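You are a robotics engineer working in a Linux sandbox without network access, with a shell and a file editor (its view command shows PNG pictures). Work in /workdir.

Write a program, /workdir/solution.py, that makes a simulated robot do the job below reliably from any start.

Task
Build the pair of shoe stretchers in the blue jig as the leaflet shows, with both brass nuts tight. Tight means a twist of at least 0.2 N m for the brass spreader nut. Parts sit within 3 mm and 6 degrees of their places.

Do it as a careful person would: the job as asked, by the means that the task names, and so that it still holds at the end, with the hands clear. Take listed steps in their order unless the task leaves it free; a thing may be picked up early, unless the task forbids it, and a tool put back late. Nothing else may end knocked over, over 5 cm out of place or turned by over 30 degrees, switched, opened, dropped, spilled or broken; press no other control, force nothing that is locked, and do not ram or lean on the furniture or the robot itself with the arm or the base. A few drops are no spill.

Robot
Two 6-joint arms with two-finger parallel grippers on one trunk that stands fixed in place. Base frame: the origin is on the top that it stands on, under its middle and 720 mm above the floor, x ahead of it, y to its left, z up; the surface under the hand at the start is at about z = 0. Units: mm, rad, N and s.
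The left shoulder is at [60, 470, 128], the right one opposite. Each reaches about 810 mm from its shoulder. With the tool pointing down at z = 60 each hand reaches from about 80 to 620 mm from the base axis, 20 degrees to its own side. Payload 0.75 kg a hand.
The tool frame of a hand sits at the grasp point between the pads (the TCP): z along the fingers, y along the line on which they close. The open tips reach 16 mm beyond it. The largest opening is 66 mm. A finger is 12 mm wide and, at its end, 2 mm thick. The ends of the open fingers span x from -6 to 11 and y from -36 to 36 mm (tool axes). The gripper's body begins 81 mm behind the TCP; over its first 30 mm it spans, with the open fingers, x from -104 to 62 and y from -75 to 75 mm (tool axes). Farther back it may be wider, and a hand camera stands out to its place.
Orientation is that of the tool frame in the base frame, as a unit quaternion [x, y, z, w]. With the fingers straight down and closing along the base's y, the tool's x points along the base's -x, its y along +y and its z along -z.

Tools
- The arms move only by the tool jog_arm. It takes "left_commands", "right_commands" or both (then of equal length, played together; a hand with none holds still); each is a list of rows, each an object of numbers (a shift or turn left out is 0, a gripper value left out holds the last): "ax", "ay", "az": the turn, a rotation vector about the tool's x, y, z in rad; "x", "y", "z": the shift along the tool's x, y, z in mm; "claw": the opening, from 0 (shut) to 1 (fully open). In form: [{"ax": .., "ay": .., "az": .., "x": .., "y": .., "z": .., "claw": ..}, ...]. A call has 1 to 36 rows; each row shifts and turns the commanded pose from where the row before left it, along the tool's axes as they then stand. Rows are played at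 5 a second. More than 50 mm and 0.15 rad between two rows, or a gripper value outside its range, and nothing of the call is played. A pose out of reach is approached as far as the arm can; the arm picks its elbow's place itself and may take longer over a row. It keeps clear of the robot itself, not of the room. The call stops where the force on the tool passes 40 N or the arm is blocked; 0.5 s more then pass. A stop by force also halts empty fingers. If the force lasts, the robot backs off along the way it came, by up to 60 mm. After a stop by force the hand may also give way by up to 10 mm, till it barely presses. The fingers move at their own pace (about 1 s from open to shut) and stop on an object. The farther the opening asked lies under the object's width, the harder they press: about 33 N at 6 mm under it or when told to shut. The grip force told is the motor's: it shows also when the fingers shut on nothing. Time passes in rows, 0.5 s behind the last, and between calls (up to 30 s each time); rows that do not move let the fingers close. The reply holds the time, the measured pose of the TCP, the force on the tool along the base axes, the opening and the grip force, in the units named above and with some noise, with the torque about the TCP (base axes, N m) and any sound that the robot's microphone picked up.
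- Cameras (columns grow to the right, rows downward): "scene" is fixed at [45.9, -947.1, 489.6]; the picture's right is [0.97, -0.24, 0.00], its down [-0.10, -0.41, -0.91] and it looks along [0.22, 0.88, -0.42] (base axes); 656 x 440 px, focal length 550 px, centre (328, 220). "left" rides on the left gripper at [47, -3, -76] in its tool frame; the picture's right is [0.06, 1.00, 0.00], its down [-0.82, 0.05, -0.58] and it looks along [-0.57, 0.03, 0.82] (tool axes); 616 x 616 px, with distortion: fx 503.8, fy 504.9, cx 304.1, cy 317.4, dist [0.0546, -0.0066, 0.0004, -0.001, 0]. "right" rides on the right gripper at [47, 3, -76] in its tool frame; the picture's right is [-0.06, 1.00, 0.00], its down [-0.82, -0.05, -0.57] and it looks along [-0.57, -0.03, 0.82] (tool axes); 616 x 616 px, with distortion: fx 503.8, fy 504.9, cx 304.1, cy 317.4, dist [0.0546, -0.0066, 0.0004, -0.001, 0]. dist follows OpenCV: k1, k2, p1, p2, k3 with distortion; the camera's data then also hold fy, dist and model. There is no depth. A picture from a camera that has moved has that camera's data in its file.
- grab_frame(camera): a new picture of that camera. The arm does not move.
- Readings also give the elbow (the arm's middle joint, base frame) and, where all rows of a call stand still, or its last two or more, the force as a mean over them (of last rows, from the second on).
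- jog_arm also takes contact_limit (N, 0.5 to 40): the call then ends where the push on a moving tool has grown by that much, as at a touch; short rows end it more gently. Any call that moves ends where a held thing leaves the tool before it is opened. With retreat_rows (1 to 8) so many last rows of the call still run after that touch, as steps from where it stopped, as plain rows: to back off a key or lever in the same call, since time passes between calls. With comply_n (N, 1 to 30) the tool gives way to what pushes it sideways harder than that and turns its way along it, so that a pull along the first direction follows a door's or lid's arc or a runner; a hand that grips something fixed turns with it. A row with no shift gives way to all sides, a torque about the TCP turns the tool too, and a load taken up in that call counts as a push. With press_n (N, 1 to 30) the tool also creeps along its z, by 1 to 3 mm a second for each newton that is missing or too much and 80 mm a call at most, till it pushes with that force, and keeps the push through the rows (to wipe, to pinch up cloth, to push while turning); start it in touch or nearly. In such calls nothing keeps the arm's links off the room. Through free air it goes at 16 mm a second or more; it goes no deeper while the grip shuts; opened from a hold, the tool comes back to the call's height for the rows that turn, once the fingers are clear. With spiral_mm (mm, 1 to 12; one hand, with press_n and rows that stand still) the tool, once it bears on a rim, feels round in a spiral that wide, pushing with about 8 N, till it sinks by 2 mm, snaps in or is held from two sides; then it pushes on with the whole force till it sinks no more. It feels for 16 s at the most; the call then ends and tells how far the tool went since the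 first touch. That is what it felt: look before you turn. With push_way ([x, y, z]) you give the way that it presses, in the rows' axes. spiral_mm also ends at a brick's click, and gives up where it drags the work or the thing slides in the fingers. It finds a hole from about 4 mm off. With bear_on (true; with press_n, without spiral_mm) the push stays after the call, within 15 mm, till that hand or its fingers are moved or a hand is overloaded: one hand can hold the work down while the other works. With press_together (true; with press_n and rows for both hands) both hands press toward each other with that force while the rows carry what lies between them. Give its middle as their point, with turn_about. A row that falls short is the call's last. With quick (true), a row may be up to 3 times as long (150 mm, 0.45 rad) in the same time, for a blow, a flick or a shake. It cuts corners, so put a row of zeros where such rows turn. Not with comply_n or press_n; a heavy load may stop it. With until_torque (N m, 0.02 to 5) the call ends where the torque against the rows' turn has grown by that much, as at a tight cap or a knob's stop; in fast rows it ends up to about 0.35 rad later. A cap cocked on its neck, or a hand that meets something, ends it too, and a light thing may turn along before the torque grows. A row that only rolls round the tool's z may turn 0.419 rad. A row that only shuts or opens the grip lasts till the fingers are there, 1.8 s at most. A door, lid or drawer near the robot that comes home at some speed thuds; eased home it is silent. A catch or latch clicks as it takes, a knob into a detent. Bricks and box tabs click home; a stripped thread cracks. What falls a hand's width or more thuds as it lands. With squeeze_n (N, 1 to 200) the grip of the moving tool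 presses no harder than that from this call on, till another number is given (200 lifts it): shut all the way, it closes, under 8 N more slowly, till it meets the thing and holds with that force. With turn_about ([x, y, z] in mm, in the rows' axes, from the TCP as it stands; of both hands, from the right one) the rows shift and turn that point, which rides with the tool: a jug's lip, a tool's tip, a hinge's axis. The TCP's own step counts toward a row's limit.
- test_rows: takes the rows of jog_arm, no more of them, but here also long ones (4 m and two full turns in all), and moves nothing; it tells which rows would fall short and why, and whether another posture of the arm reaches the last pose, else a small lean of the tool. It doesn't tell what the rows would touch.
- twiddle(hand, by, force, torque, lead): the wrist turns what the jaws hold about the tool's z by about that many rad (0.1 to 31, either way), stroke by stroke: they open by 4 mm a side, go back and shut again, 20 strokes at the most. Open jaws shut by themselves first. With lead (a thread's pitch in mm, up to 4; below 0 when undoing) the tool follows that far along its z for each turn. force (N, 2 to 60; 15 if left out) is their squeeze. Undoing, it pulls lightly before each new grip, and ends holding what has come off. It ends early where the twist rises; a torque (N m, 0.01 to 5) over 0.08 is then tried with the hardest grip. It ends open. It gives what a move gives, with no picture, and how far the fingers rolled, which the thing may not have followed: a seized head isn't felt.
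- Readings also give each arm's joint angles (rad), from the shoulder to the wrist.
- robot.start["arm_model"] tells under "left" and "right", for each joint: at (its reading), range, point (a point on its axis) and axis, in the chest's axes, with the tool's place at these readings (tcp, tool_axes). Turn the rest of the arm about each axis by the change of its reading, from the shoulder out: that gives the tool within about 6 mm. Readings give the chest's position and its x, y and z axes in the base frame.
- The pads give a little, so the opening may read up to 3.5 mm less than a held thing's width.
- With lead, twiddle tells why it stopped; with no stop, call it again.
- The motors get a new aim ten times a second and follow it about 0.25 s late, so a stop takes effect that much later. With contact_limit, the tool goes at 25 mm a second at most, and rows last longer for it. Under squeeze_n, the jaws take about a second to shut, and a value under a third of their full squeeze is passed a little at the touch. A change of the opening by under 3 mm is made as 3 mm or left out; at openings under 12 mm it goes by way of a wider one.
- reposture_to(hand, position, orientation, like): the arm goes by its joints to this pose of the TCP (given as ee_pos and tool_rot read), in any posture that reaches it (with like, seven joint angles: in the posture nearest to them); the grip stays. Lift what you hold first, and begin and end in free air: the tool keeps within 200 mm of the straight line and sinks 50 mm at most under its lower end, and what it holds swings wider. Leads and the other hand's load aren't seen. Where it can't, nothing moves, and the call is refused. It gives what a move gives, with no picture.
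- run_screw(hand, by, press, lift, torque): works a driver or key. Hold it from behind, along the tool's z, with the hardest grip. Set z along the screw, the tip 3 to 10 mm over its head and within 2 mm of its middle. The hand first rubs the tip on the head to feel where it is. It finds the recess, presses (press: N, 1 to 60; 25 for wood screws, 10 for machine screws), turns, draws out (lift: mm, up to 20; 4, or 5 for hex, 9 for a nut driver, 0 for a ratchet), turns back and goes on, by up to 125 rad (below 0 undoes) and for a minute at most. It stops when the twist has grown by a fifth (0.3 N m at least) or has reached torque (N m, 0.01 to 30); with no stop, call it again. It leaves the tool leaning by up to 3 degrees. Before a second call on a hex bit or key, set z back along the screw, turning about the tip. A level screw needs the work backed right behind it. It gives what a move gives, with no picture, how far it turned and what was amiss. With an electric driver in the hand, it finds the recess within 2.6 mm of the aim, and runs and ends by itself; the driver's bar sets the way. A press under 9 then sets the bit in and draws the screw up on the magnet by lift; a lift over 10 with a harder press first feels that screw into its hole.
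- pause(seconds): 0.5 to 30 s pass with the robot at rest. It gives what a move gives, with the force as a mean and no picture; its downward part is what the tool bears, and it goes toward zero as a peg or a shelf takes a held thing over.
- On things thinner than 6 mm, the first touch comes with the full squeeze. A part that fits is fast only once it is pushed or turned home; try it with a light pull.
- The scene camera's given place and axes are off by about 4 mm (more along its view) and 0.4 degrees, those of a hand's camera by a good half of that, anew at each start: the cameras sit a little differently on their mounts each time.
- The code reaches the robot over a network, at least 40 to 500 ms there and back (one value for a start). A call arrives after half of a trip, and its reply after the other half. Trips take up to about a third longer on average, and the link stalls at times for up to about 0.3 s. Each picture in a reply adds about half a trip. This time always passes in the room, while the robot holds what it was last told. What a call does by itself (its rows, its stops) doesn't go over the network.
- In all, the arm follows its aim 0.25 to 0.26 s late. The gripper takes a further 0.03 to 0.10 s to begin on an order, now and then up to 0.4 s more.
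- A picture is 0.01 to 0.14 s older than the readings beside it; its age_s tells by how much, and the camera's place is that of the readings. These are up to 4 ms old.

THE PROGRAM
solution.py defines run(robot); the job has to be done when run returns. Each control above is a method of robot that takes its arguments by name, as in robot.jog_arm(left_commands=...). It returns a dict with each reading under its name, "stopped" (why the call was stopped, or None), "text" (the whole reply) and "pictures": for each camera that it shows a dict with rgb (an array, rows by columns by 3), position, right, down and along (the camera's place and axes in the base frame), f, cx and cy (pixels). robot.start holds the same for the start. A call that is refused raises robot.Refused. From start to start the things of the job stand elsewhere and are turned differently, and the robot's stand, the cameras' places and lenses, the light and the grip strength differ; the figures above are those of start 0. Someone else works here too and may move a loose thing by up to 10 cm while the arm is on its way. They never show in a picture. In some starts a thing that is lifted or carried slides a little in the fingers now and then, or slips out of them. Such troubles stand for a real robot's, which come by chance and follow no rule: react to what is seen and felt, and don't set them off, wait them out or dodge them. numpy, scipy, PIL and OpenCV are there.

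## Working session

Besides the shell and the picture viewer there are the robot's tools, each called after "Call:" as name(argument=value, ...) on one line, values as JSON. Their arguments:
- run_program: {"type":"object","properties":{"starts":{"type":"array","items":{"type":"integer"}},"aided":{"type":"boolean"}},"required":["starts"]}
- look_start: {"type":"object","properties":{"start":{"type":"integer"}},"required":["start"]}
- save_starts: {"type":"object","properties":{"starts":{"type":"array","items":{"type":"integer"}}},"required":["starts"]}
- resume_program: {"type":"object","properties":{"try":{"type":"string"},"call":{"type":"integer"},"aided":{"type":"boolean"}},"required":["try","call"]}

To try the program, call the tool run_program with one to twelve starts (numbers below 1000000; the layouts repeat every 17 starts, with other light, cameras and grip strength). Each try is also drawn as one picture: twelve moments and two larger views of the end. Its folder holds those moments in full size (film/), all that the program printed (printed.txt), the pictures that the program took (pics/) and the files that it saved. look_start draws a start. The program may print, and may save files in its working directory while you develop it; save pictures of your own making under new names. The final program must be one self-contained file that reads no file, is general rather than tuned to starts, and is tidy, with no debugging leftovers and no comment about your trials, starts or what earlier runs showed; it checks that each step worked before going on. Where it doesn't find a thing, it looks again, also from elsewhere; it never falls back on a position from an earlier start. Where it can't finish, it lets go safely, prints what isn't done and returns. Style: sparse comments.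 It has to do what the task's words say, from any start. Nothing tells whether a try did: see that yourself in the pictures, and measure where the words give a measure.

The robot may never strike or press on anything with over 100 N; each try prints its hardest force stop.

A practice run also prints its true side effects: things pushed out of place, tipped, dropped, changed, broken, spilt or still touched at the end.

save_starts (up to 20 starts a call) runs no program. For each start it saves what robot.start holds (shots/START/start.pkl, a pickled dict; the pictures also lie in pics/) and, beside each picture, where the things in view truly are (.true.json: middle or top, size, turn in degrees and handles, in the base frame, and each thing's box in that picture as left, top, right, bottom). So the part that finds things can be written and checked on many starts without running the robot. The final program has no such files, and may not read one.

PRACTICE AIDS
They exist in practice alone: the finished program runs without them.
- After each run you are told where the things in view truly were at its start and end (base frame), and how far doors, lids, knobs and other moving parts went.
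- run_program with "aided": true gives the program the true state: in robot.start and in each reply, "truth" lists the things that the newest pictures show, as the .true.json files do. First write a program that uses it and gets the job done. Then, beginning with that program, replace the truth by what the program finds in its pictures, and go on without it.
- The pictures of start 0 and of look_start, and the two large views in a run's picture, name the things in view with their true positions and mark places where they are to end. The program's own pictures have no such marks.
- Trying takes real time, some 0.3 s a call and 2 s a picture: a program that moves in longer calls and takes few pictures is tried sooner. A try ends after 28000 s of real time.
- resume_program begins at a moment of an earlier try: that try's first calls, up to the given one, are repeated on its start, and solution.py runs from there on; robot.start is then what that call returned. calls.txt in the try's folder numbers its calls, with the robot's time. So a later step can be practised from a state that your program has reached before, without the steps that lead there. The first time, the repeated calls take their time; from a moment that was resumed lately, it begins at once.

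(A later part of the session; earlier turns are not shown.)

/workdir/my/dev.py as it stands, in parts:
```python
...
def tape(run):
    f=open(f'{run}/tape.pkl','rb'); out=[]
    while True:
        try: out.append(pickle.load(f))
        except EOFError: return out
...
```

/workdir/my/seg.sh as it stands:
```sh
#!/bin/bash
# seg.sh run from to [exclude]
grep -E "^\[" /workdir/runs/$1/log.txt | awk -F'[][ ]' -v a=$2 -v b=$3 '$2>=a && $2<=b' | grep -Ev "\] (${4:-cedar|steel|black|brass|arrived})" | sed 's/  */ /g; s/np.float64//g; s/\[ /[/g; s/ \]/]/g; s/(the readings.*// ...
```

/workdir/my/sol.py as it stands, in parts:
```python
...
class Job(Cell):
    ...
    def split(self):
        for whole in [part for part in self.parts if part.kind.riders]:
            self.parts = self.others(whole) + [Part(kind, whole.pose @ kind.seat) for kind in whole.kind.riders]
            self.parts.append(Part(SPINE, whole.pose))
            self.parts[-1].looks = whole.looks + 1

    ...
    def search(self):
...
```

Call:
run_program(starts=[18,26,28,49,34,36,38,40,41,44,46,37])

```text
start 18: the program ran to its end; ended at 1968 s after 1231 calls; force stops 0; side effects: none; picture: runs/022_start18/film.png
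truly, at the start (base frame, mm): stretcher spine middle [343.0, 175.0, 39.0], turned -90.0 degrees; cedar toe half middle [407.0, -233.0, 27.0], turned -90.0 degrees; cedar toe half middle [407.0, -166.0, 27.0], turned -90.0 degrees; cedar heel block middle [185.0, -264.0, 28.0], turned 166.0 degrees; spreader wedge middle [314.0, 379.0, 24.0], turned -40.0 degrees; stretcher spine middle [343.0, 270.0, 39.0], turned -90.0 degrees; cedar toe half middle [386.0, -463.0, 17.0], turned 95.0 degrees; cedar toe half middle [407.0, -301.0, 27.0], turned -90.0 degrees; cedar heel block middle [290.0, -202.0, 32.0], turned 19.0 degrees; spreader wedge middle [494.0, 231.0, 24.0], turned 175.0 degrees; brass spreader nut middle [218.0, 417.0, 17.0], turned -35.0 degrees; stretcher jig middle [348.0, 0.0, 18.0], turned -90.0 degrees; stretcher board middle [348.0, 0.0, 11.0], turned -90.0 degrees; leaflet middle [625.0, -32.0, 133.0], turned -91.0 degrees
truly, at the end (base frame, mm): stretcher spine middle [334.0, -55.0, 50.0], turned -91.0 degrees; cedar toe half middle [423.0, 81.0, 42.0], turned -91.0 degrees; cedar toe half middle [424.0, 29.0, 42.0], turned -91.0 degrees; cedar heel block middle [254.0, -55.0, 46.0], turned -90.0 degrees; spreader wedge middle [402.0, 55.0, 53.0], turned -90.0 degrees; stretcher spine middle [334.0, 55.0, 50.0], turned -90.0 degrees; cedar toe half middle [423.0, -30.0, 42.0], turned -91.0 degrees; cedar toe half middle [423.0, -83.0, 42.0], turned -91.0 degrees; cedar heel block middle [254.0, 56.0, 46.0], turned -90.0 degrees; spreader wedge middle [401.0, -56.0, 53.0], turned 89.0 degrees; brass spreader nut middle [401.0, -56.0, 73.0], turned 30.0 degrees; brass spreader nut middle [401.0, 55.0, 73.0], turned -60.0 degrees; stretcher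 jig middle [348.0, 0.0, 18.0], turned -90.0 degrees; stretcher board middle [348.0, 0.0, 11.0], turned -90.0 degrees

start 26: the program ran to its end; ended at 1893 s after 1095 calls; force stops 0; side effects: none; picture: runs/022_start26/film.png
truly, at the start (base frame, mm): stretcher spine middle [343.0, 175.0, 39.0], turned -90.0 degrees; cedar toe half middle [407.0, -233.0, 27.0], turned -90.0 degrees; cedar toe half middle [407.0, -166.0, 27.0], turned -90.0 degrees; cedar heel block middle [220.0, -331.0, 32.0], turned -87.0 degrees; spreader wedge middle [322.0, 380.0, 24.0], turned 102.0 degrees; stretcher spine middle [343.0, 270.0, 39.0], turned -90.0 degrees; cedar toe half middle [350.0, -452.0, 22.0], turned 139.0 degrees; cedar toe half middle [407.0, -301.0, 27.0], turned -90.0 degrees; cedar heel block middle [178.0, -219.0, 27.0], turned -42.0 degrees; brass spreader nut middle [215.0, 430.0, 12.0], turned 2.0 degrees; brass spreader nut middle [200.0, -431.0, 11.0], turned -115.0 degrees; stretcher jig middle [348.0, 0.0, 18.0], turned -90.0 degrees; stretcher board middle [348.0, 0.0, 11.0], turned -90.0 degrees; leaflet middle [621.0, -54.0, 133.0], turned -88.0 degrees
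truly, at the end (base frame, mm): stretcher spine middle [334.0, -55.0, 50.0], turned -90.0 degrees; cedar toe half middle [423.0, 82.0, 42.0], turned -90.0 degrees; cedar toe half middle [423.0, 29.0, 42.0], turned -90.0 degrees; cedar heel block middle [254.0, -54.0, 46.0], turned -90.0 degrees; spreader wedge middle [401.0, 56.0, 53.0], turned 90.0 degrees; stretcher spine middle [334.0, 56.0, 50.0], turned -90.0 degrees; cedar toe half middle [424.0, -29.0, 42.0], turned -91.0 degrees; cedar toe half middle [424.0, -82.0, 42.0], turned -90.0 degrees; cedar heel block middle [253.0, 56.0, 46.0], turned -90.0 degrees; spreader wedge middle [400.0, -56.0, 53.0], turned -91.0 degrees; brass spreader nut middle [401.0, 56.0, 73.0], turned 67.0 degrees; brass spreader nut middle [401.0, -55.0, 73.0], turned 56.0 degrees; stretcher jig middle [348.0, 0.0, 18.0], turned -90.0 degrees; stretcher board middle [348.0, 0.0, 11.0], turned -90.0 degrees; leaflet middle [621.0, -54.0, 133.0], turned -88.0 degrees

start 28: the program ran to its end; ended at 1731 s after 1103 calls; force stops 0; side effects: none; picture: runs/022_start28/film.png
truly, at the start (base frame, mm): stretcher spine middle [343.0, 175.0, 39.0], turned -90.0 degrees; cedar toe half middle [407.0, -233.0, 27.0], turned -90.0 degrees; cedar toe half middle [407.0, -166.0, 27.0], turned -90.0 degrees; cedar heel block middle [273.0, -175.0, 32.0], turned -90.0 degrees; spreader wedge middle [449.0, 347.0, 24.0], turned 92.0 degrees; stretcher spine middle [343.0, 270.0, 39.0], turned -90.0 degrees; cedar toe half middle [325.0, -455.0, 22.0], turned 144.0 degrees; cedar toe half middle [407.0, -301.0, 27.0], turned -90.0 degrees; cedar heel block middle [186.0, -391.0, 29.0], turned 33.0 degrees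; spreader wedge middle [377.0, 382.0, 24.0], turned -58.0 degrees; brass spreader nut middle [275.0, -258.0, 17.0], turned -148.0 degrees; stretcher jig middle [348.0, 0.0, 18.0], turned -90.0 degrees; stretcher board middle [348.0, 0.0, 11.0], turned -90.0 degrees; leaflet middle [617.0, -60.0, 133.0], turned -89.0 degrees
truly, at the end (base frame, mm): stretcher spine middle [334.0, -55.0, 50.0], turned -90.0 degrees; cedar toe half middle [423.0, -30.0, 42.0], turned -91.0 degrees; cedar toe half middle [424.0, 30.0, 42.0], turned -90.0 degrees; cedar heel block middle [254.0, 56.0, 46.0], turned -90.0 degrees; spreader wedge middle [401.0, -55.0, 53.0], turned 89.0 degrees; stretcher spine middle [334.0, 56.0, 50.0], turned -90.0 degrees; cedar toe half middle [424.0, 82.0, 42.0], turned -92.0 degrees; cedar toe half middle [423.0, -82.0, 42.0], turned -90.0 degrees; cedar heel block middle [254.0, -54.0, 46.0], turned -91.0 degrees; spreader wedge middle [401.0, 56.0, 53.0], turned -90.0 degrees; brass spreader nut middle [401.0, 56.0, 73.0], turned -147.0 degrees; brass spreader nut middle [401.0, -55.0, 73.0], turned -12.0 degrees; stretcher jig middle [348.0, 0.0, 18.0], turned -90.0 degrees; stretcher board middle [348.0, 0.0, 11.0], turned -90.0 degrees; leaflet middle [617.0, -60.0, 133.0], turned -89.0 degrees

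start 49: the program ran to its end; ended at 1818 s after 1184 calls; force stops 0; side effects: none; picture: runs/022_start49/film.png
truly, at the start (base frame, mm): stretcher spine middle [343.0, 175.0, 39.0], turned -90.0 degrees; cedar toe half middle [381.0, -468.0, 19.0], turned 133.0 degrees; cedar toe half middle [407.0, -166.0, 27.0], turned -90.0 degrees; cedar heel block middle [242.0, -155.0, 32.0], turned -90.0 degrees; spreader wedge middle [410.0, 416.0, 24.0], turned -150.0 degrees; stretcher spine middle [326.0, 292.0, 39.0], turned 87.0 degrees; cedar toe half middle [407.0, -368.0, 27.0], turned -90.0 degrees; cedar toe half middle [407.0, -301.0, 27.0], turned -90.0 degrees; cedar heel block middle [230.0, -255.0, 32.0], turned -103.0 degrees; spreader wedge middle [341.0, 444.0, 13.0], turned -116.0 degrees; brass spreader nut middle [186.0, 230.0, 11.0], turned 20.0 degrees; stretcher jig middle [348.0, 0.0, 18.0], turned -90.0 degrees; stretcher board middle [348.0, 0.0, 11.0], turned -90.0 degrees; leaflet middle [622.0, 29.0, 133.0], turned -88.0 degrees; display case board middle [258.0, 0.0, -166.0], turned -90.0 degrees
truly, at the end (base frame, mm): stretcher spine middle [332.0, -55.0, 50.0], turned -91.0 degrees; cedar toe half middle [423.0, -30.0, 42.0], turned -91.0 degrees; cedar toe half middle [423.0, 29.0, 42.0], turned -90.0 degrees; cedar heel block middle [252.0, 56.0, 46.0], turned -90.0 degrees; spreader wedge middle [401.0, 55.0, 53.0], turned -90.0 degrees; stretcher spine middle [333.0, 56.0, 50.0], turned -90.0 degrees; cedar toe half middle [423.0, 82.0, 42.0], turned -90.0 degrees; cedar toe half middle [422.0, -82.0, 42.0], turned -91.0 degrees; cedar heel block middle [252.0, -55.0, 46.0], turned -90.0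 degrees; spreader wedge middle [400.0, -56.0, 53.0], turned 89.0 degrees; brass spreader nut middle [400.0, 56.0, 73.0], turned 107.0 degrees; brass spreader nut middle [399.0, -56.0, 73.0], turned -54.0 degrees; stretcher jig middle [348.0, 0.0, 18.0], turned -90.0 degrees; stretcher board middle [348.0, 0.0, 11.0], turned -90.0 degrees

start 34: the program ran to its end; ended at 1353 s after 932 calls; force stops 0; side effects: none; picture: runs/022_start34/film.png
truly, at the start (base frame, mm): stretcher spine middle [343.0, 175.0, 39.0], turned -90.0 degrees; cedar toe half middle [363.0, -459.0, 17.0], turned -119.0 degrees; cedar toe half middle [407.0, -166.0, 27.0], turned -90.0 degrees; cedar heel block middle [233.0, -163.0, 32.0], turned -89.0 degrees; spreader wedge middle [461.0, 449.0, 13.0], turned 66.0 degrees; stretcher spine middle [424.0, 259.0, 39.0], turned -93.0 degrees; cedar toe half middle [407.0, -368.0, 27.0], turned -90.0 degrees; cedar toe half middle [407.0, -301.0, 27.0], turned -90.0 degrees; cedar heel block middle [244.0, -281.0, 32.0], turned -65.0 degrees; spreader wedge middle [349.0, 413.0, 24.0], turned 116.0 degrees; brass spreader nut middle [217.0, 337.0, 17.0], turned 31.0 degrees; brass spreader nut middle [237.0, -342.0, 17.0], turned 92.0 degrees; stretcher jig middle [348.0, 0.0, 18.0], turned -90.0 degrees; stretcher board middle [348.0, 0.0, 11.0], turned -90.0 degrees; leaflet middle [636.0, -12.0, 133.0], turned -89.0 degrees
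truly, at the end (base frame, mm): stretcher spine middle [333.0, -55.0, 50.0], turned -90.0 degrees; cedar toe half middle [423.0, -30.0, 42.0], turned -91.0 degrees; cedar toe half middle [424.0, 30.0, 42.0], turned -90.0 degrees; cedar heel block middle [254.0, 56.0, 46.0], turned -90.0 degrees; spreader wedge middle [400.0, -56.0, 53.0], turned -91.0 degrees; stretcher spine middle [334.0, 56.0, 50.0], turned -90.0 degrees; cedar toe half middle [424.0, 82.0, 42.0], turned -91.0 degrees; cedar toe half middle [422.0, -82.0, 42.0], turned -91.0 degrees; cedar heel block middle [252.0, -54.0, 46.0], turned -91.0 degrees; spreader wedge middle [402.0, 56.0, 53.0], turned 90.0 degrees; brass spreader nut middle [401.0, 56.0, 73.0], turned 174.0 degrees; brass spreader nut middle [400.0, -55.0, 73.0], turned 177.0 degrees; stretcher jig middle [348.0, 0.0, 18.0], turned -90.0 degrees; stretcher board middle [348.0, 0.0, 11.0], turned -90.0 degrees

start 36: the program ran to its end; ended at 1363 s after 911 calls; force stops 0; side effects: none; picture: runs/022_start36/film.png
truly, at the start (base frame, mm): stretcher spine middle [343.0, 175.0, 39.0], turned -90.0 degrees; cedar toe half middle [407.0, -233.0, 27.0], turned -90.0 degrees; cedar toe half middle [407.0, -166.0, 27.0], turned -90.0 degrees; cedar heel block middle [209.0, -397.0, 32.0], turned -81.0 degrees; spreader wedge middle [392.0, 360.0, 24.0], turned 21.0 degrees; stretcher spine middle [343.0, 270.0, 39.0], turned -90.0 degrees; cedar toe half middle [407.0, -368.0, 27.0], turned -90.0 degrees; cedar toe half middle [373.0, -468.0, 17.0], turned -80.0 degrees; cedar heel block middle [208.0, -183.0, 32.0], turned 83.0 degrees; spreader wedge middle [509.0, 349.0, 14.0], turned 6.0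 degrees; brass spreader nut middle [204.0, 236.0, 17.0], turned -39.0 degrees; brass spreader nut middle [250.0, -238.0, 17.0], turned -157.0 degrees; stretcher jig middle [348.0, 0.0, 18.0], turned -90.0 degrees; stretcher board middle [348.0, 0.0, 11.0], turned -90.0 degrees; leaflet middle [624.0, 28.0, 133.0], turned -93.0 degrees
truly, at the end (base frame, mm): stretcher spine middle [332.0, -55.0, 50.0], turned -91.0 degrees; cedar toe half middle [424.0, 81.0, 42.0], turned -90.0 degrees; cedar toe half middle [424.0, 29.0, 42.0], turned -90.0 degrees; cedar heel block middle [252.0, -54.0, 46.0], turned -91.0 degrees; spreader wedge middle [401.0, 55.0, 53.0], turned -90.0 degrees; stretcher spine middle [334.0, 55.0, 50.0], turned -90.0 degrees; cedar toe half middle [423.0, -29.0, 42.0], turned -91.0 degrees; cedar toe half middle [421.0, -82.0, 42.0], turned -91.0 degrees; cedar heel block middle [254.0, 56.0, 46.0], turned -90.0 degrees; spreader wedge middle [400.0, -56.0, 53.0], turned -91.0 degrees; brass spreader nut middle [401.0, 55.0, 73.0], turned 74.0 degrees; brass spreader nut middle [399.0, -56.0, 73.0], turned -52.0 degrees; stretcher jig middle [348.0, 0.0, 18.0], turned -90.0 degrees; stretcher board middle [348.0, 0.0, 11.0], turned -90.0 degrees

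start 38: the program ran to its end; ended at 1513 s after 994 calls; force stops 0; side effects: none; picture: runs/022_start38/film.png
truly, at the start (base frame, mm): stretcher spine middle [343.0, 175.0, 39.0], turned -90.0 degrees; cedar toe half middle [407.0, -233.0, 27.0], turned -90.0 degrees; cedar toe half middle [407.0, -166.0, 27.0], turned -90.0 degrees; cedar heel block middle [239.0, -157.0, 32.0], turned 39.0 degrees; spreader wedge middle [410.0, 334.0, 24.0], turned 17.0 degrees; stretcher spine middle [343.0, 270.0, 39.0], turned -90.0 degrees; cedar toe half middle [407.0, -301.0, 27.0], turned -90.0 degrees; cedar heel block middle [198.0, -273.0, 32.0], turned -118.0 degrees; spreader wedge middle [517.0, 379.0, 13.0], turned -10.0 degrees; brass spreader nut middle [74.0, 136.0, 6.0], turned -35.0 degrees; brass spreader nut middle [211.0, -395.0, 17.0], turned 26.0 degrees; stretcher jig middle [348.0, 0.0, 18.0], turned -90.0 degrees; stretcher board middle [348.0, 0.0, 11.0], turned -90.0 degrees; leaflet middle [621.0, 44.0, 133.0], turned -89.0 degrees
truly, at the end (base frame, mm): stretcher spine middle [332.0, -55.0, 50.0], turned -91.0 degrees; cedar toe half middle [422.0, 81.0, 42.0], turned -91.0 degrees; cedar toe half middle [422.0, 29.0, 42.0], turned -90.0 degrees; cedar heel block middle [252.0, -54.0, 46.0], turned -91.0 degrees; spreader wedge middle [400.0, 55.0, 53.0], turned 90.0 degrees; stretcher spine middle [333.0, 55.0, 50.0], turned -90.0 degrees; cedar toe half middle [423.0, -29.0, 42.0], turned -91.0 degrees; cedar toe half middle [422.0, -82.0, 42.0], turned -91.0 degrees; cedar heel block middle [252.0, 56.0, 46.0], turned -90.0 degrees; spreader wedge middle [400.0, -56.0, 53.0], turned -91.0 degrees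; brass spreader nut middle [400.0, 55.0, 73.0], turned 37.0 degrees; brass spreader nut middle [399.0, -56.0, 73.0], turned 132.0 degrees; stretcher jig middle [348.0, 0.0, 18.0], turned -90.0 degrees; stretcher board middle [348.0, 0.0, 11.0], turned -90.0 degrees; leaflet middle [621.0, 44.0, 133.0], turned -89.0 degrees

start 40: the program ran to its end; ended at 1424 s after 966 calls; force stops 0; side effects: none; picture: runs/022_start40/film.png
truly, at the start (base frame, mm): stretcher spine middle [343.0, 175.0, 39.0], turned -90.0 degrees; cedar toe half middle [407.0, -233.0, 27.0], turned -90.0 degrees; cedar toe half middle [407.0, -166.0, 27.0], turned -90.0 degrees; cedar heel block middle [234.0, -172.0, 32.0], turned -111.0 degrees; spreader wedge middle [465.0, 365.0, 24.0], turned -111.0 degrees; stretcher spine middle [343.0, 270.0, 39.0], turned -90.0 degrees; cedar toe half middle [407.0, -368.0, 27.0], turned -90.0 degrees; cedar toe half middle [407.0, -301.0, 27.0], turned -90.0 degrees; cedar heel block middle [207.0, -288.0, 32.0], turned 75.0 degrees; spreader wedge middle [414.0, 376.0, 24.0], turned -89.0 degrees; brass spreader nut middle [292.0, -401.0, 17.0], turned 30.0 degrees; stretcher jig middle [348.0, 0.0, 18.0], turned -90.0 degrees; stretcher board middle [348.0, 0.0, 11.0], turned -90.0 degrees; leaflet middle [618.0, 40.0, 133.0], turned -91.0 degrees
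truly, at the end (base frame, mm): stretcher spine middle [334.0, -55.0, 50.0], turned -90.0 degrees; cedar toe half middle [422.0, 83.0, 42.0], turned -90.0 degrees; cedar toe half middle [422.0, 29.0, 42.0], turned -90.0 degrees; cedar heel block middle [252.0, 56.0, 46.0], turned -90.0 degrees; spreader wedge middle [401.0, -56.0, 53.0], turned -91.0 degrees; stretcher spine middle [332.0, 56.0, 50.0], turned -90.0 degrees; cedar toe half middle [424.0, -29.0, 42.0], turned -91.0 degrees; cedar toe half middle [423.0, -83.0, 42.0], turned -91.0 degrees; cedar heel block middle [253.0, -54.0, 46.0], turned -90.0 degrees; spreader wedge middle [399.0, 56.0, 53.0], turned -90.0 degrees; brass spreader nut middle [399.0, 56.0, 73.0], turned -77.0 degrees; brass spreader nut middle [401.0, -55.0, 73.0], turned 142.0 degrees; stretcher jig middle [348.0, 0.0, 18.0], turned -90.0 degrees; stretcher board middle [348.0, 0.0, 11.0], turned -90.0 degrees; leaflet middle [618.0, 40.0, 133.0], turned -91.0 degrees

start 41: the program ran to its end; ended at 1551 s after 985 calls; force stops 0; side effects: none; picture: runs/022_start41/film.png
truly, at the start (base frame, mm): stretcher spine middle [343.0, 175.0, 39.0], turned -90.0 degrees; cedar toe half middle [407.0, -233.0, 27.0], turned -90.0 degrees; cedar toe half middle [407.0, -166.0, 27.0], turned -90.0 degrees; cedar heel block middle [278.0, -260.0, 32.0], turned 119.0 degrees; spreader wedge middle [544.0, 382.0, 15.0], turned 71.0 degrees; stretcher spine middle [347.0, 301.0, 39.0], turned -102.0 degrees; cedar toe half middle [345.0, -470.0, 17.0], turned 103.0 degrees; cedar toe half middle [407.0, -301.0, 27.0], turned -90.0 degrees; cedar heel block middle [146.0, -313.0, 22.0], turned 10.0 degrees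; spreader wedge middle [408.0, 455.0, 15.0], turned -170.0 degrees; brass spreader nut middle [210.0, 212.0, 17.0], turned -178.0 degrees; brass spreader nut middle [155.0, -128.0, 6.0], turned 145.0 degrees; stretcher jig middle [348.0, 0.0, 18.0], turned -90.0 degrees; stretcher board middle [348.0, 0.0, 11.0], turned -90.0 degrees; leaflet middle [637.0, -23.0, 133.0], turned -90.0 degrees
truly, at the end (base frame, mm): stretcher spine middle [333.0, -55.0, 50.0], turned -91.0 degrees; cedar toe half middle [423.0, 81.0, 42.0], turned -90.0 degrees; cedar toe half middle [423.0, 28.0, 42.0], turned -90.0 degrees; cedar heel block middle [253.0, 55.0, 46.0], turned -90.0 degrees; spreader wedge middle [400.0, -56.0, 53.0], turned 89.0 degrees; stretcher spine middle [333.0, 55.0, 50.0], turned -90.0 degrees; cedar toe half middle [422.0, -30.0, 42.0], turned -91.0 degrees; cedar toe half middle [422.0, -82.0, 42.0], turned -90.0 degrees; cedar heel block middle [252.0, -55.0, 46.0], turned -90.0 degrees; spreader wedge middle [401.0, 55.0, 53.0], turned 89.0 degrees; brass spreader nut middle [400.0, 55.0, 73.0], turned -72.0 degrees; brass spreader nut middle [400.0, -56.0, 73.0], turned -102.0 degrees; stretcher jig middle [348.0, 0.0, 18.0], turned -90.0 degrees; stretcher board middle [348.0, 0.0, 11.0], turned -90.0 degrees

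start 44: the program ran to its end; ended at 1693 s after 1018 calls; force stops 0; side effects: none; picture: runs/022_start44/film.png
truly, at the start (base frame, mm): stretcher spine middle [343.0, 175.0, 39.0], turned -90.0 degrees; cedar toe half middle [407.0, -233.0, 27.0], turned -90.0 degrees; cedar toe half middle [407.0, -166.0, 27.0], turned -90.0 degrees; cedar heel block middle [288.0, -186.0, 32.0], turned -37.0 degrees; spreader wedge middle [371.0, 441.0, 13.0], turned 135.0 degrees; stretcher spine middle [402.0, 275.0, 39.0], turned 105.0 degrees; cedar toe half middle [341.0, -460.0, 17.0], turned -111.0 degrees; cedar toe half middle [407.0, -301.0, 27.0], turned -90.0 degrees; cedar heel block middle [252.0, -351.0, 32.0], turned 96.0 degrees; spreader wedge middle [342.0, 379.0, 24.0], turned 85.0 degrees; brass spreader nut middle [276.0, 414.0, 17.0], turned -172.0 degrees; brass spreader nut middle [154.0, -331.0, 6.0], turned 35.0 degrees; stretcher jig middle [348.0, 0.0, 18.0], turned -90.0 degrees; stretcher board middle [348.0, 0.0, 11.0], turned -90.0 degrees; leaflet middle [625.0, -10.0, 133.0], turned -90.0 degrees
truly, at the end (base frame, mm): stretcher spine middle [333.0, -55.0, 50.0], turned -91.0 degrees; cedar toe half middle [423.0, 80.0, 42.0], turned -91.0 degrees; cedar toe half middle [422.0, 28.0, 42.0], turned -90.0 degrees; cedar heel block middle [252.0, 55.0, 46.0], turned -90.0 degrees; spreader wedge middle [400.0, -56.0, 53.0], turned -91.0 degrees; stretcher spine middle [333.0, 55.0, 50.0], turned -90.0 degrees; cedar toe half middle [423.0, -30.0, 42.0], turned -91.0 degrees; cedar toe half middle [422.0, -83.0, 42.0], turned -91.0 degrees; cedar heel block middle [253.0, -54.0, 46.0], turned -91.0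 degrees; spreader wedge middle [400.0, 54.0, 53.0], turned -91.0 degrees; brass spreader nut middle [400.0, 54.0, 73.0], turned -35.0 degrees; brass spreader nut middle [400.0, -56.0, 73.0], turned -179.0 degrees; stretcher jig middle [348.0, 0.0, 18.0], turned -90.0 degrees; stretcher board middle [348.0, 0.0, 11.0], turned -90.0 degrees

start 46: the program ran to its end; ended at 1601 s after 919 calls; force stops 0; side effects: none; picture: runs/022_start46/film.png
truly, at the start (base frame, mm): stretcher spine middle [343.0, 175.0, 39.0], turned -90.0 degrees; cedar toe half middle [407.0, -233.0, 27.0], turned -90.0 degrees; cedar toe half middle [407.0, -166.0, 27.0], turned -90.0 degrees; cedar heel block middle [279.0, -244.0, 32.0], turned 55.0 degrees; spreader wedge middle [421.0, 410.0, 24.0], turned -107.0 degrees; stretcher spine middle [441.0, 259.0, 39.0], turned 92.0 degrees; cedar toe half middle [355.0, -464.0, 20.0], turned 137.0 degrees; cedar heel block middle [233.0, -418.0, 32.0], turned -43.0 degrees; spreader wedge middle [293.0, 446.0, 13.0], turned -62.0 degrees; brass spreader nut middle [148.0, 218.0, 6.0], turned 161.0 degrees; brass spreader nut middle [285.0, -309.0, 17.0], turned 24.0 degrees; stretcher jig middle [348.0, 0.0, 18.0], turned -90.0 degrees; stretcher board middle [348.0, 0.0, 11.0], turned -90.0 degrees; leaflet middle [620.0, -14.0, 133.0], turned -91.0 degrees
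truly, at the end (base frame, mm): stretcher spine middle [332.0, -55.0, 50.0], turned -90.0 degrees; cedar toe half middle [422.0, 82.0, 42.0], turned -91.0 degrees; cedar toe half middle [421.0, 30.0, 42.0], turned -90.0 degrees; cedar heel block middle [252.0, 56.0, 46.0], turned -90.0 degrees; spreader wedge middle [399.0, 56.0, 53.0], turned -90.0 degrees; stretcher spine middle [332.0, 56.0, 50.0], turned -90.0 degrees; cedar toe half middle [422.0, -29.0, 42.0], turned -90.0 degrees; cedar toe half middle [422.0, -82.0, 42.0], turned -91.0 degrees; cedar heel block middle [252.0, -54.0, 46.0], turned -90.0 degrees; spreader wedge middle [400.0, -55.0, 53.0], turned 89.0 degrees; brass spreader nut middle [399.0, 56.0, 73.0], turned -129.0 degrees; brass spreader nut middle [399.0, -55.0, 73.0], turned 97.0 degrees; stretcher jig middle [348.0, 0.0, 18.0], turned -90.0 degrees; stretcher board middle [348.0, 0.0, 11.0], turned -90.0 degrees

start 37: the program ran to its end; ended at 1393 s after 967 calls; force stops 0; side effects: none; picture: runs/022_start37/film.png
truly, at the start (base frame, mm): stretcher spine middle [343.0, 175.0, 39.0], turned -90.0 degrees; cedar toe half middle [407.0, -233.0, 27.0], turned -90.0 degrees; cedar toe half middle [407.0, -166.0, 27.0], turned -90.0 degrees; cedar heel block middle [283.0, -435.0, 27.0], turned 59.0 degrees; spreader wedge middle [492.0, 321.0, 24.0], turned 127.0 degrees; stretcher spine middle [343.0, 270.0, 39.0], turned -90.0 degrees; cedar toe half middle [407.0, -368.0, 27.0], turned -90.0 degrees; cedar toe half middle [407.0, -301.0, 27.0], turned -90.0 degrees; cedar heel block middle [237.0, -197.0, 32.0], turned 165.0 degrees; spreader wedge middle [337.0, 394.0, 24.0], turned -135.0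 degrees; brass spreader nut middle [268.0, 330.0, 17.0], turned -90.0 degrees; brass spreader nut middle [152.0, -24.0, 6.0], turned -71.0 degrees; stretcher jig middle [348.0, 0.0, 18.0], turned -90.0 degrees; stretcher board middle [348.0, 0.0, 11.0], turned -90.0 degrees; leaflet middle [636.0, -34.0, 133.0], turned -91.0 degrees
truly, at the end (base frame, mm): stretcher spine middle [334.0, -55.0, 50.0], turned -90.0 degrees; cedar toe half middle [424.0, 82.0, 42.0], turned -90.0 degrees; cedar toe half middle [423.0, 30.0, 42.0], turned -90.0 degrees; cedar heel block middle [254.0, -54.0, 46.0], turned -91.0 degrees; spreader wedge middle [401.0, -56.0, 53.0], turned 89.0 degrees; stretcher spine middle [334.0, 56.0, 50.0], turned -90.0 degrees; cedar toe half middle [423.0, -30.0, 42.0], turned -90.0 degrees; cedar toe half middle [423.0, -82.0, 42.0], turned -91.0 degrees; cedar heel block middle [253.0, 56.0, 46.0], turned -90.0 degrees; spreader wedge middle [401.0, 56.0, 53.0], turned -90.0 degrees; brass spreader nut middle [401.0, 56.0, 73.0], turned -17.0 degrees; brass spreader nut middle [401.0, -55.0, 73.0], turned 32.0 degrees; stretcher jig middle [348.0, 0.0, 18.0], turned -90.0 degrees; stretcher board middle [348.0, 0.0, 11.0], turned -90.0 degrees
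```

```bash
cd /workdir/runs; for r in 022_start*; do echo "== $r $(grep -h 'cpu' $r/log.txt | awk '{print $NF}' | cut -c1-4) $(cat $r/printed.txt | head -3)"; grep -E "\] (slid|TROUBLE|BLOCKED|NUT|no plan|cluttered|spine lost|lumped|short|DONE)" $r/log.txt | sed 's/np.float64//g; s/  */ /g' | python3 -c "
import sys,re
out=[]
for l in sys.stdin:
    l=re.sub(r'(\d\.\d\d)\d+',r'\1',l.strip()); l=re.sub(r'^\[(\d+) (p\d+) t\d+\]',r'\1',l)
    if 'NUT' in l: l=l.split('] [')[0]
    if 'slid' in l: l=' '.join(l.split()[:4])
    out.append(l[:70])
print('; '.join(out))"; done
```

```text
== 022_start18 153. 
110 slid 0.62 0.67; 116 slid 0.59 0.7; 118 slid 0.61 0.66; 126 slid 0.64 0.68; 128 slid 0.61 0.67; 136 BLOCKED; 145 slid 0.64 0.69; 147 slid 0.6 0.66; 152 slid 0.59 0.67; 154 slid 0.6 0.66; 159 slid 0.58 0.67; 161 slid 0.59 0.63; 164 slid 0.63 0.66; 261 slid 0.79 0.89; 269 slid 0.76 0.9; 285 TROUBLE the left toe half has slipped out; 307 slid 0.79 0.88; 339 slid 0.78 0.92; 340 BLOCKED; 343 slid 0.77 0.92; 348 slid 0.9 0.95; 354 slid 0.89 0.94; 369 slid 0.89 0.96; 376 slid 0.87 0.95; 378 slid 0.74 0.92; 462 slid 0.7 0.96; 575 BLOCKED; 842 NUT 8 0.0 [(0.33), (0.30); 1212 NUT 7 0.0 [(0.34), (0.42); 1226 TROUBLE the left arm is held up by something; 1231 DONE []
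== 022_start26 127. 
239 slid 0.91 0.97; 315 TROUBLE the right arm was stopped on its way; 333 slid 0.86 0.9; 342 BLOCKED; 345 slid 0.84 0.9; 345 spine lost 0.43; 348 slid 0.89 0.92; 402 slid 0.79 0.93; 414 BLOCKED; 420 BLOCKED; 434 BLOCKED; 440 BLOCKED; 447 BLOCKED; 473 TROUBLE the grip on the wedge has failed; 768 NUT 7 0.0 [(0.36), (0.39); 1076 NUT 8 0.0 [(0.35), (0.37); 1083 TROUBLE the right arm is held up by something; 1095 DONE []
== 022_start28 131. 
126 BLOCKED; 129 slid 0.6 0.68; 197 TROUBLE the right arm was stopped on its way; 402 slid 0.87 0.96; 404 slid 0.86 0.96; 408 slid 0.86 0.96; 413 slid 0.86 0.97; 436 slid 0.61 0.97; 438 spine lost 0.0; 468 slid 0.81 0.86; 485 slid 0.81 0.91; 507 TROUBLE the grip on the nut has failed; 804 NUT 7 0.0 [(0.34), (0.36); 1082 NUT 7 0.0 [(0.49), (0.53); 1103 DONE []
== 022_start34 100. 
108 slid 0.68 0.72; 181 slid 0.87 0.91; 184 slid 0.8 0.87; 260 slid 0.81 0.93; 619 NUT 7 0.0 [(0.32), (0.32); 911 NUT 8 0.0 [(0.33), (0.40); 932 DONE []
== 022_start36 92.0 
106 slid 0.65 0.72; 232 slid 0.88 0.96; 332 slid 0.86 0.92; 338 slid 0.87 0.91; 343 slid 0.87 0.91; 393 BLOCKED; 630 NUT 7 0.0 [(0.35), (0.41); 890 NUT 7 0.0 [(0.39), (0.41); 911 DONE []
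== 022_start37 95.0 
216 slid 0.85 0.89; 233 slid 0.94 0.97; 326 slid 0.84 0.88; 328 slid 0.86 0.91; 331 BLOCKED; 334 slid 0.87 0.91; 337 BLOCKED; 340 slid 0.87 0.91; 343 BLOCKED; 346 slid 0.87 0.91; 364 slid 0.85 0.92; 661 NUT 8 0.0 [(0.34), (0.38); 946 NUT 8 0.0 [(0.30), (0.38); 967 DONE []
== 022_start38 110. 
118 slid 0.6 0.65; 200 slid 0.89 0.96; 245 slid 0.87 0.96; 273 slid 0.82 0.93; 297 TROUBLE the right arm was stopped on its way; 323 slid 0.77 0.95; 390 slid 0.86 0.9; 393 BLOCKED; 691 NUT 7 0.0 [(0.36), (0.40); 706 slid 0.73 0.76; 716 BLOCKED; 973 NUT 7 0.0 [(0.36), (0.42); 994 DONE []
== 022_start40 99.8 
106 slid 0.68 0.72; 111 slid 0.67 0.7; 192 TROUBLE the left toe half has slipped out; 265 slid 0.93 0.97; 399 slid 0.64 0.9; 422 slid 0.7 0.74; 675 NUT 7 0.0 [(0.32), (0.42); 945 NUT 7 0.0 [(0.31), (0.32); 966 DONE []
== 022_start41 104. 
185 slid 0.86 0.92; 232 slid 0.9 0.96; 706 NUT 8 0.0 [(0.26), (0.32); 966 NUT 7 0.0 [(0.34), (0.32); 980 TROUBLE the left arm is held up by something; 985 DONE []
== 022_start44 112. 
113 slid 0.67 0.7; 255 slid 0.87 0.97; 360 slid 0.88 0.92; 368 slid 0.86 0.92; 372 BLOCKED; 379 BLOCKED; 386 BLOCKED; 392 BLOCKED; 401 BLOCKED; 454 slid 0.73 0.78; 456 TROUBLE the left arm is held up by something; 470 BLOCKED; 478 BLOCKED; 725 NUT 7 0.0 [(0.27), (0.29); 997 NUT 8 0.0 [(0.33), (0.25); 1018 DONE []
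== 022_start46 89.0 
235 slid 0.83 0.96; 629 NUT 7 0.0 [(0.30), (0.37); 898 NUT 7 0.0 [(0.33), (0.32); 919 DONE []
== 022_start49 146. 
107 slid 0.73 0.77; 142 BLOCKED; 305 slid 0.73 0.94; 352 slid 0.83 0.87; 358 BLOCKED; 656 NUT 7 0.0 [(0.35), (0.35); 1163 NUT 7 0.0 [(0.40), (0.45); 1184 DONE []
```

View /workdir/runs/022_start49/film.png

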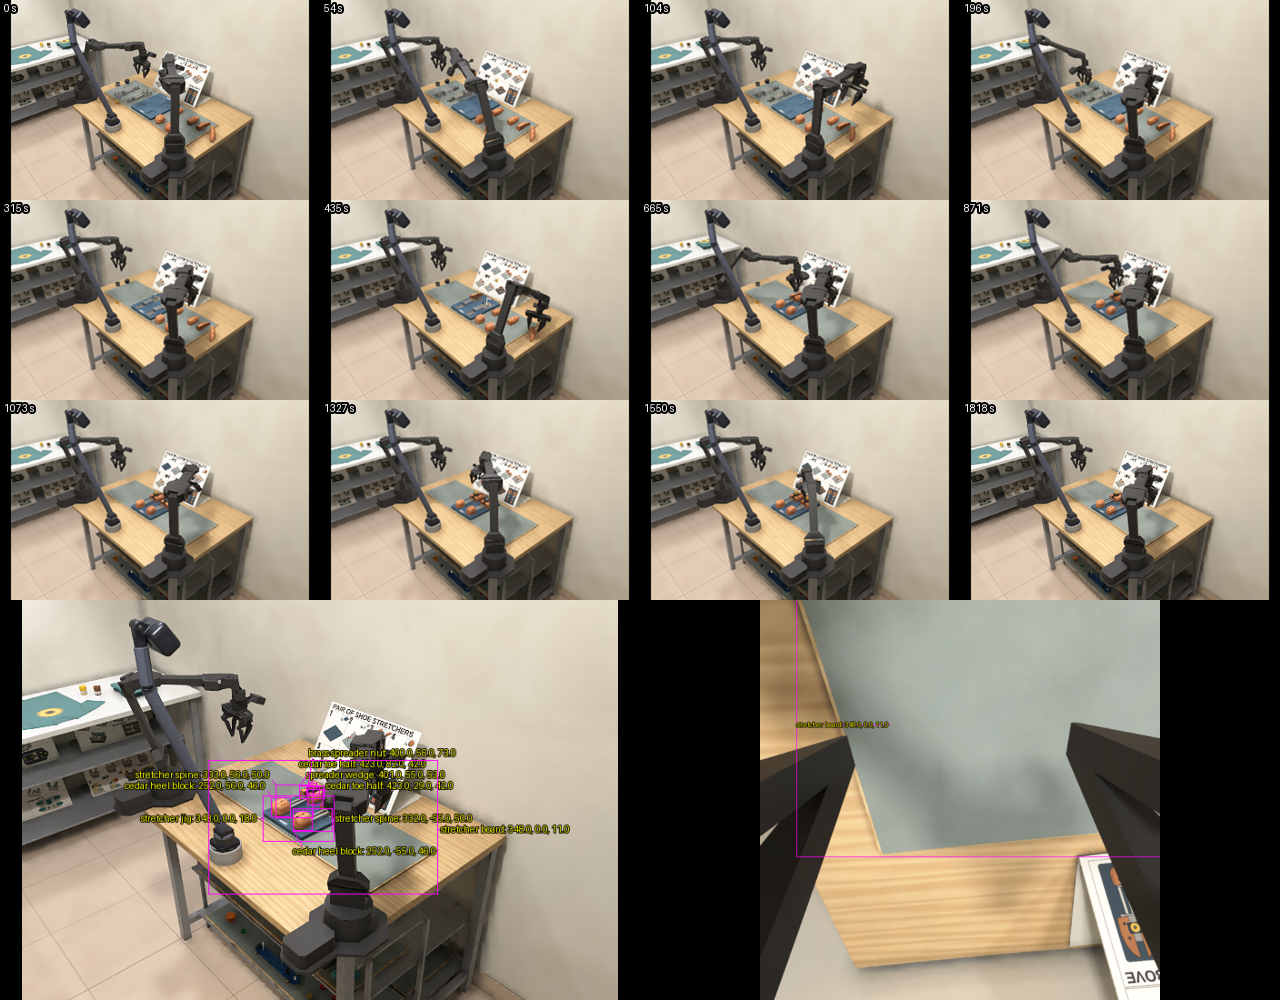

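```bash
cd /workdir/my; python3 - <<'EOF'
from dev import *
import glob,re,collections
for run in sorted(glob.glob('/workdir/runs/022_start*')):
    out=[]
    for i,(n,k,d) in enumerate(tape(run)):
        for l in d.get('text','').split('\n'):
            if re.search('sound|heard|thud|crack|click',l,re.I): out.append(f'{i+1}:{l[:60]}')
        if d.get('stopped'): out.append(f"{i+1}:STOP {d['stopped'][:25]}")
    print(run[-2:],'; '.join(out)[:420])
EOF
for x in "18 1220 1231" "26 1077 1086" "41 974 985"; do set -- $x; W=230 ./seg.sh 022_start$1 $2 $3 "cedar|steel|black|brass|review|trace" | grep -B3 -A1 TROUBLE; done
```

```text
18 316:STOP stopped in row 4 (left ha; 575:STOP stopped in row 3 (left ha; 588:STOP stopped in row 3 (left ha
26 315:STOP stopped in row 6 (right h; 814:STOP stopped in row 4 (right h
28 197:STOP stopped in row 6 (right h
34 
36 264:STOP stopped in row 7 (right h
37 
38 297:STOP stopped in row 15 (right 
40 221:STOP stopped in row 6 (left ha; 699:STOP stopped in row 4 (right h
41 448:STOP stopped in row 4 (left ha
44 401:STOP stopped in row 4 (left ha
46 
49 142:STOP stopped in row 4 (left ha; 415:STOP stopped in row 4 (left ha; 927:STOP stopped in row 3 (right h
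[1224 p248 t1958] arrived left 1.0 [0. -1.1 8.9] [1.1445, 0.7303, 0.7043, -0.059, 1.7084, 2.1236] [0.0034, -0.0087, 0.0313, -0.0014, -0.0273, 0.0013] [0.009, 0.4297, -0.7118, 0.0, 0.2821, 1.404] [1.79 -19.36 -15.53 55.86 20.12 8.2
[1225 p249 t1958] way 0 0 4.0 30.0 [28. 28.]
[1226 p249 t1962] arrived left 1.0 [0.3 5. -23.1] [0.5545, -0.2765, 1.9754, 0.01, 1.4482, 0.5545] [0.0184, -0.0115, -0.0674, -0.007, 0.0714, 0.0191] [-0.565, -1.0023, 1.1543, 0.0574, -0.1596, -1.5427] [2.62 -19.16 -23.53 61.86 22.
[1226 p249 t1962] TROUBLE the left arm is held up by something
[1228 p249 t1964] arrived left 0 [2.5 -1. -11.3] [0.555, -0.2715, 2.0091, 0.007, 1.3963, 0.555] [-0.0007, -0.0054, -0.0318, 0.003, 0.0496, -0.0007] [0.0, 0.0, 0.0, 0.0, 0.0, 0.0] [0.58 -25.46 -15.53 67.42 12.82 3.99]
[1081 p187 t1866] arrived right 1.0 [3.2 2.2 5.8] [0.8924, 0.6627, 0.669, 0.213, 1.9072, 0.8832] [0.0073, -0.0175, 0.0393, 0.0021, -0.018, 0.0019] [0.1596, 0.1966, -0.3646, 0.1442, 0.2719, 1.9419] [5.45 7.92 -1.1 -35.1 24.28 7.09]
[1082 p188 t1866] way 0 0 4.0 30.0 [28. 28.]
[1083 p188 t1870] arrived right 1.0 [-6.5 -1. -18.6] [0.5861, -0.2875, 1.9698, 0.003, 1.4676, 0.5901] [-0.0132, -0.0005, -0.0619, -0.006, 0.0519, -0.0165] [-0.3168, -0.9252, 1.1817, -0.2121, -0.3677, -0.3029] [3.93 7.94 -7.14 -45.
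[1083 p188 t1870] TROUBLE the right arm is held up by something
[1086 p188 t1874] arrived right 0 [2.6 2. -5.7] [0.5862, -0.285, 1.9877, 0.003, 1.4323, 0.5902] [-0.0003, -0.0004, -0.0173, -0.0, 0.0363, -0.0003] [0.0, 0.0, 0.0, 0.0, 0.0, 0.0] [8.84 8.51 0.86 -43.45 24.47 11.99]
[978 p168 t1540] arrived left 1.0 [1.5 -0.4 5.2] [1.1226, 0.7187, 0.7147, 0.003, 1.7046, 2.1436] [-0.0035, -0.0146, 0.0302, -0.0011, -0.0269, 0.0079] [-0.0212, 0.3488, -0.5853, 0.0, 0.2365, 1.0261] [3.39 -12.95 -5.27 45.88 14.71 5
[979 p169 t1540] way 0 0 4.0 30.0 [28. 28.]
[980 p169 t1545] arrived left 1.0 [-0.7 2.6 -18.5] [0.5681, -0.2756, 1.9587, 0.005, 1.4649, 0.5701] [0.0048, -0.0124, -0.0507, -0.0073, 0.0546, 0.0035] [-0.5462, -0.9847, 1.1451, -0.0042, -0.1562, -1.5693] [2.11 -12.19 -10.49 45.3
[980 p169 t1545] TROUBLE the left arm is held up by something
[982 p169 t1547] arrived left 0 [1.1 -1.1 -6.8] [0.5677, -0.2761, 1.9824, 0.007, 1.4298, 0.5677] [0.0002, 0.0015, -0.0229, -0.002, 0.0348, 0.0022] [0.0, 0.0, 0.0, 0.0, 0.0, 0.0] [1.33 -14.9 -2.49 43.75 7.87 5.65]
```

```bash
cd /workdir/my; W=130 ./seg.sh 022_start44 358 402 "cedar|steel|black|brass|arrived|way|settle|--|plan|touch|STOPPED"; echo; W=130 ./seg.sh 022_start37 324 352 "cedar|steel|black|brass|arrived|way|settle|--|plan|touch|STOPPED"
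```

```text
[358 p110 t758] gripped 29.6 30.0
[360 p111 t760] slid 0.88 0.92 [-0.52 -0.02 0.74 0.01 4.42 0.08]
[360 p111 t760] load 0.92 [-1.24 0.09 0.59 0.17 0.01 0.14] 29.6
[362 p112 t768] load 0.88 [0.1 -0.11 0.05 -1.66 -0.22 -0.44] 29.6
[362 p112 t768] spine 0.91 [0.4 0.56 0.01 -0. -0. -0.11] [0. 0. 0.]
[362 p112 t768] miss [-7.01 6.19 48.64] slack [-0.07 0.14 -0.21]
[368 p113 t781] slid 0.86 0.92 [0.61 0.02 -0.66 -0.09 -5.26 -0.13]
[368 p113 t781] load 0.92 [0.54 0.02 -0.71 0.16 -3.54 -0.04] 29.6
[368 p113 t781] spine 0.75 [-0.04 -0. 0. -0.01 -0. 0.22] [0. 0. 0.]
[368 p113 t781] miss [0.91 1.2 1.21] slack [-0.15 -0.07 -0.24]
[371 p114 t787] load 0.92 [0.01 -0.03 0.01 -0.38 0.4 -0.21] 29.6
[371 p114 t787] spine 0.87 [-0.04 0.03 0.02 -0. -0.01 0.07] [0. 0. 0.]
[371 p114 t787] miss [0.5 -0.52 0.9] slack [0.09 -0.04 0.01]
[372 p114 t789] down [1.36 -0.64 39.17]
[372 p114 t789] BLOCKED
[375 p115 t793] load 0.91 [-0. 0. -0. 0.14 0.34 0.03] 29.6
[375 p115 t793] spine 0.86 [0.15 -0.12 -0. -0. -0. -0.15] [0. 0. 0.]
[375 p115 t793] miss [-1.56 4.31 44.03] slack [-0.04 -0.11 -0.01]
[378 p116 t799] load 0.92 [0. -0.01 0. -0.2 0.09 -0.26] 29.6
[378 p116 t799] spine 0.83 [-0.05 0.13 -0. 0. -0. -0.01] [0. 0. 0.]
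[378 p116 t799] miss [-0.33 0.16 -1.3] slack [-0.09 -0.05 -0.09]
[379 p116 t801] down [1.69 -1.38 39.48]
[379 p116 t801] BLOCKED
[382 p117 t805] load 0.92 [-0.01 -0.05 -0. -0.23 0.4 -0.07] 29.6
[382 p117 t805] spine 0.91 [0.06 -0.11 -0. -0. 0. -0.01] [0. 0. 0.]
[382 p117 t805] miss [-2.15 3.4 44.98] slack [0.07 0.04 0.01]
[385 p118 t811] load 0.92 [0.01 -0.01 0.01 -0.18 -0.09 -0.26] 29.6
[385 p118 t811] spine 0.82 [0.02 0.29 0. 0. -0. 0.] [0. 0. 0.]
[385 p118 t811] miss [0.2 -0.01 -1.28] slack [0.1 -0.01 -0.02]
[386 p118 t813] down [1.68 -2.04 39.56]
[386 p118 t813] BLOCKED
[389 p119 t818] load 0.92 [0. -0.04 0. -0.12 0.34 -0.04] 29.6
[389 p119 t818] spine 0.91 [0.11 -0.21 -0. -0. 0. -0.01] [0. 0. 0.]
[389 p119 t818] miss [-3.1 5.12 44.75] slack [0.04 0.24 -0.01]
[391 p120 t821] load 0.91 [0.05 -0.03 0.03 0.01 0.8 -0.08] 29.6
[391 p120 t821] spine 0.86 [-0.24 -0.04 0.01 -0. -0.01 0.05] [0. 0. 0.]
[391 p120 t821] miss [0.29 0.55 2.43] slack [-0.03 0.07 -0.07]
[392 p120 t823] down [1.03 -1.96 39.04]
[392 p120 t823] BLOCKED
[395 p121 t827] load 0.92 [0.02 -0.04 0.01 -0.12 -0.13 -0.02] 29.6
[395 p121 t827] spine 0.92 [0.09 -0.01 -0. -0. 0. -0.01] [0. 0. 0.]
[395 p121 t827] miss [-2.69 5.29 42.56] slack [0.08 -0.02 0.06]
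[398 p122 t833] load 0.9 [0.03 -0.05 0.02 0.03 0.56 0.08] 29.6
[398 p122 t833] spine 0.84 [-0.19 -0.15 0.02 -0. -0.02 0.21] [0. 0. 0.]
[398 p122 t833] miss [1. -0.59 -0.91] slack [0.17 0.04 -0.02]
[400 p123 t836] load 0.92 [0.02 -0.05 0.01 -0.22 -0.43 -0.2] 29.6
[400 p123 t836] spine 0.82 [0.01 0.13 -0. 0. -0. -0.08] [0. 0. 0.]
[400 p123 t836] miss [0.28 0.56 -1.07] slack [0.02 0.03 -0.07]
[401 p123 t838] down [1. -1.14 39.4]
[401 p123 t838] BLOCKED

[324 p102 t621] gripped 29.5 30.0
[326 p103 t623] slid 0.84 0.88 [-0.31 0.01 0.51 0. -0.68 0.03]
[326 p103 t623] load 0.88 [-0.74 0.02 0.97 -0.1 -1.36 -0.11] 29.5
[328 p104 t628] slid 0.86 0.91 [0.32 -0.04 -0.58 0.01 0.7 -0.05]
[328 p104 t628] load 0.91 [0.28 0.05 -0.62 0.04 1.82 0.06] 29.5
[328 p104 t628] spine 0.76 [0.42 0.51 -0.01 0.03 0.01 0.3] [0. 0. 0.]
[328 p104 t628] miss [-2.15 6.45 48.26] slack [0.05 0.01 -0.17]
[330 p105 t631] load 0.89 [-0.06 0.18 -0.04 -0.08 1.06 -0.08] 29.5
[330 p105 t631] spine 0.8 [-0.09 0.1 -0.03 0.05 0.03 -0.] [0. 0. 0.]
[330 p105 t631] miss [0.44 -0.03 -2.93] slack [0.05 0.06 -0.08]
[331 p105 t633] down [2.08 1.26 37.64]
[331 p105 t633] BLOCKED
[334 p106 t637] slid 0.87 0.91 [0.31 -0.02 -0.56 -0.19 0.66 -0.24]
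[334 p106 t637] load 0.91 [0.25 0.08 -0.6 0.08 1.84 0.04] 29.5
[334 p106 t637] spine 0.77 [0.04 0.12 -0.01 0.04 0.02 -0.] [0. 0. 0.]
[334 p106 t637] miss [-2.23 5.49 42.14] slack [-0.06 0.02 -0.17]
[336 p107 t639] load 0.87 [-0.09 -0. -0.05 -0.12 1.08 -0.09] 29.5
[336 p107 t639] spine 0.8 [-0.07 -0.05 -0.03 0.05 0.03 -0.] [0. 0. 0.]
[336 p107 t639] miss [0.12 -0.02 0.68] slack [-0.08 0.09 -0.02]
[337 p107 t642] down [0.61 0.84 37.62]
[337 p107 t642] BLOCKED
[340 p108 t645] slid 0.87 0.91 [0.3 -0.01 -0.54 -0.06 0.64 -0.11]
[340 p108 t645] load 0.91 [0.22 -0.02 -0.6 0.09 1.84 0.06] 29.5
[340 p108 t645] spine 0.77 [-0.08 0.11 -0.02 0.04 0.02 -0.02] [0. 0. 0.]
[340 p108 t645] miss [-3.59 5.06 41.65] slack [-0.09 0.01 -0.18]
[342 p109 t648] load 0.88 [-0.11 -0.02 -0.06 -0.14 1.1 -0.08] 29.5
[342 p109 t648] spine 0.8 [0.05 -0.06 -0.02 0.05 0.02 0.] [0. 0. 0.]
[342 p109 t648] miss [0.62 -0.2 0.42] slack [-0.06 0.07 -0.14]
[343 p109 t650] down [1.15 0.46 37.64]
[343 p109 t650] BLOCKED
[346 p110 t653] slid 0.87 0.91 [0.3 -0. -0.54 -0.18 0.63 -0.22]
[346 p110 t653] load 0.91 [0.21 -0.01 -0.6 0.12 1.86 0.08] 29.5
[346 p110 t653] spine 0.77 [0.03 0.04 -0.01 0.04 0.02 -0.02] [0. 0. 0.]
[346 p110 t653] miss [-3.57 6.53 41.29] slack [0.04 0.04 -0.12]
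[348 p111 t656] load 0.89 [-0.1 0.01 -0.06 -0.05 1.1 -0.07] 29.5
[348 p111 t656] spine 0.82 [-0.05 -0.03 -0.02 0.05 0.02 0.02] [0. 0. 0.]
[348 p111 t656] miss [0.21 -0.25 1.26] slack [0.05 0.02 -0.26]
[349 p111 t658] down [-0.35 0.5 30.36]
[350 p111 t661] home [-0.54 -0.15 -0.14]
```

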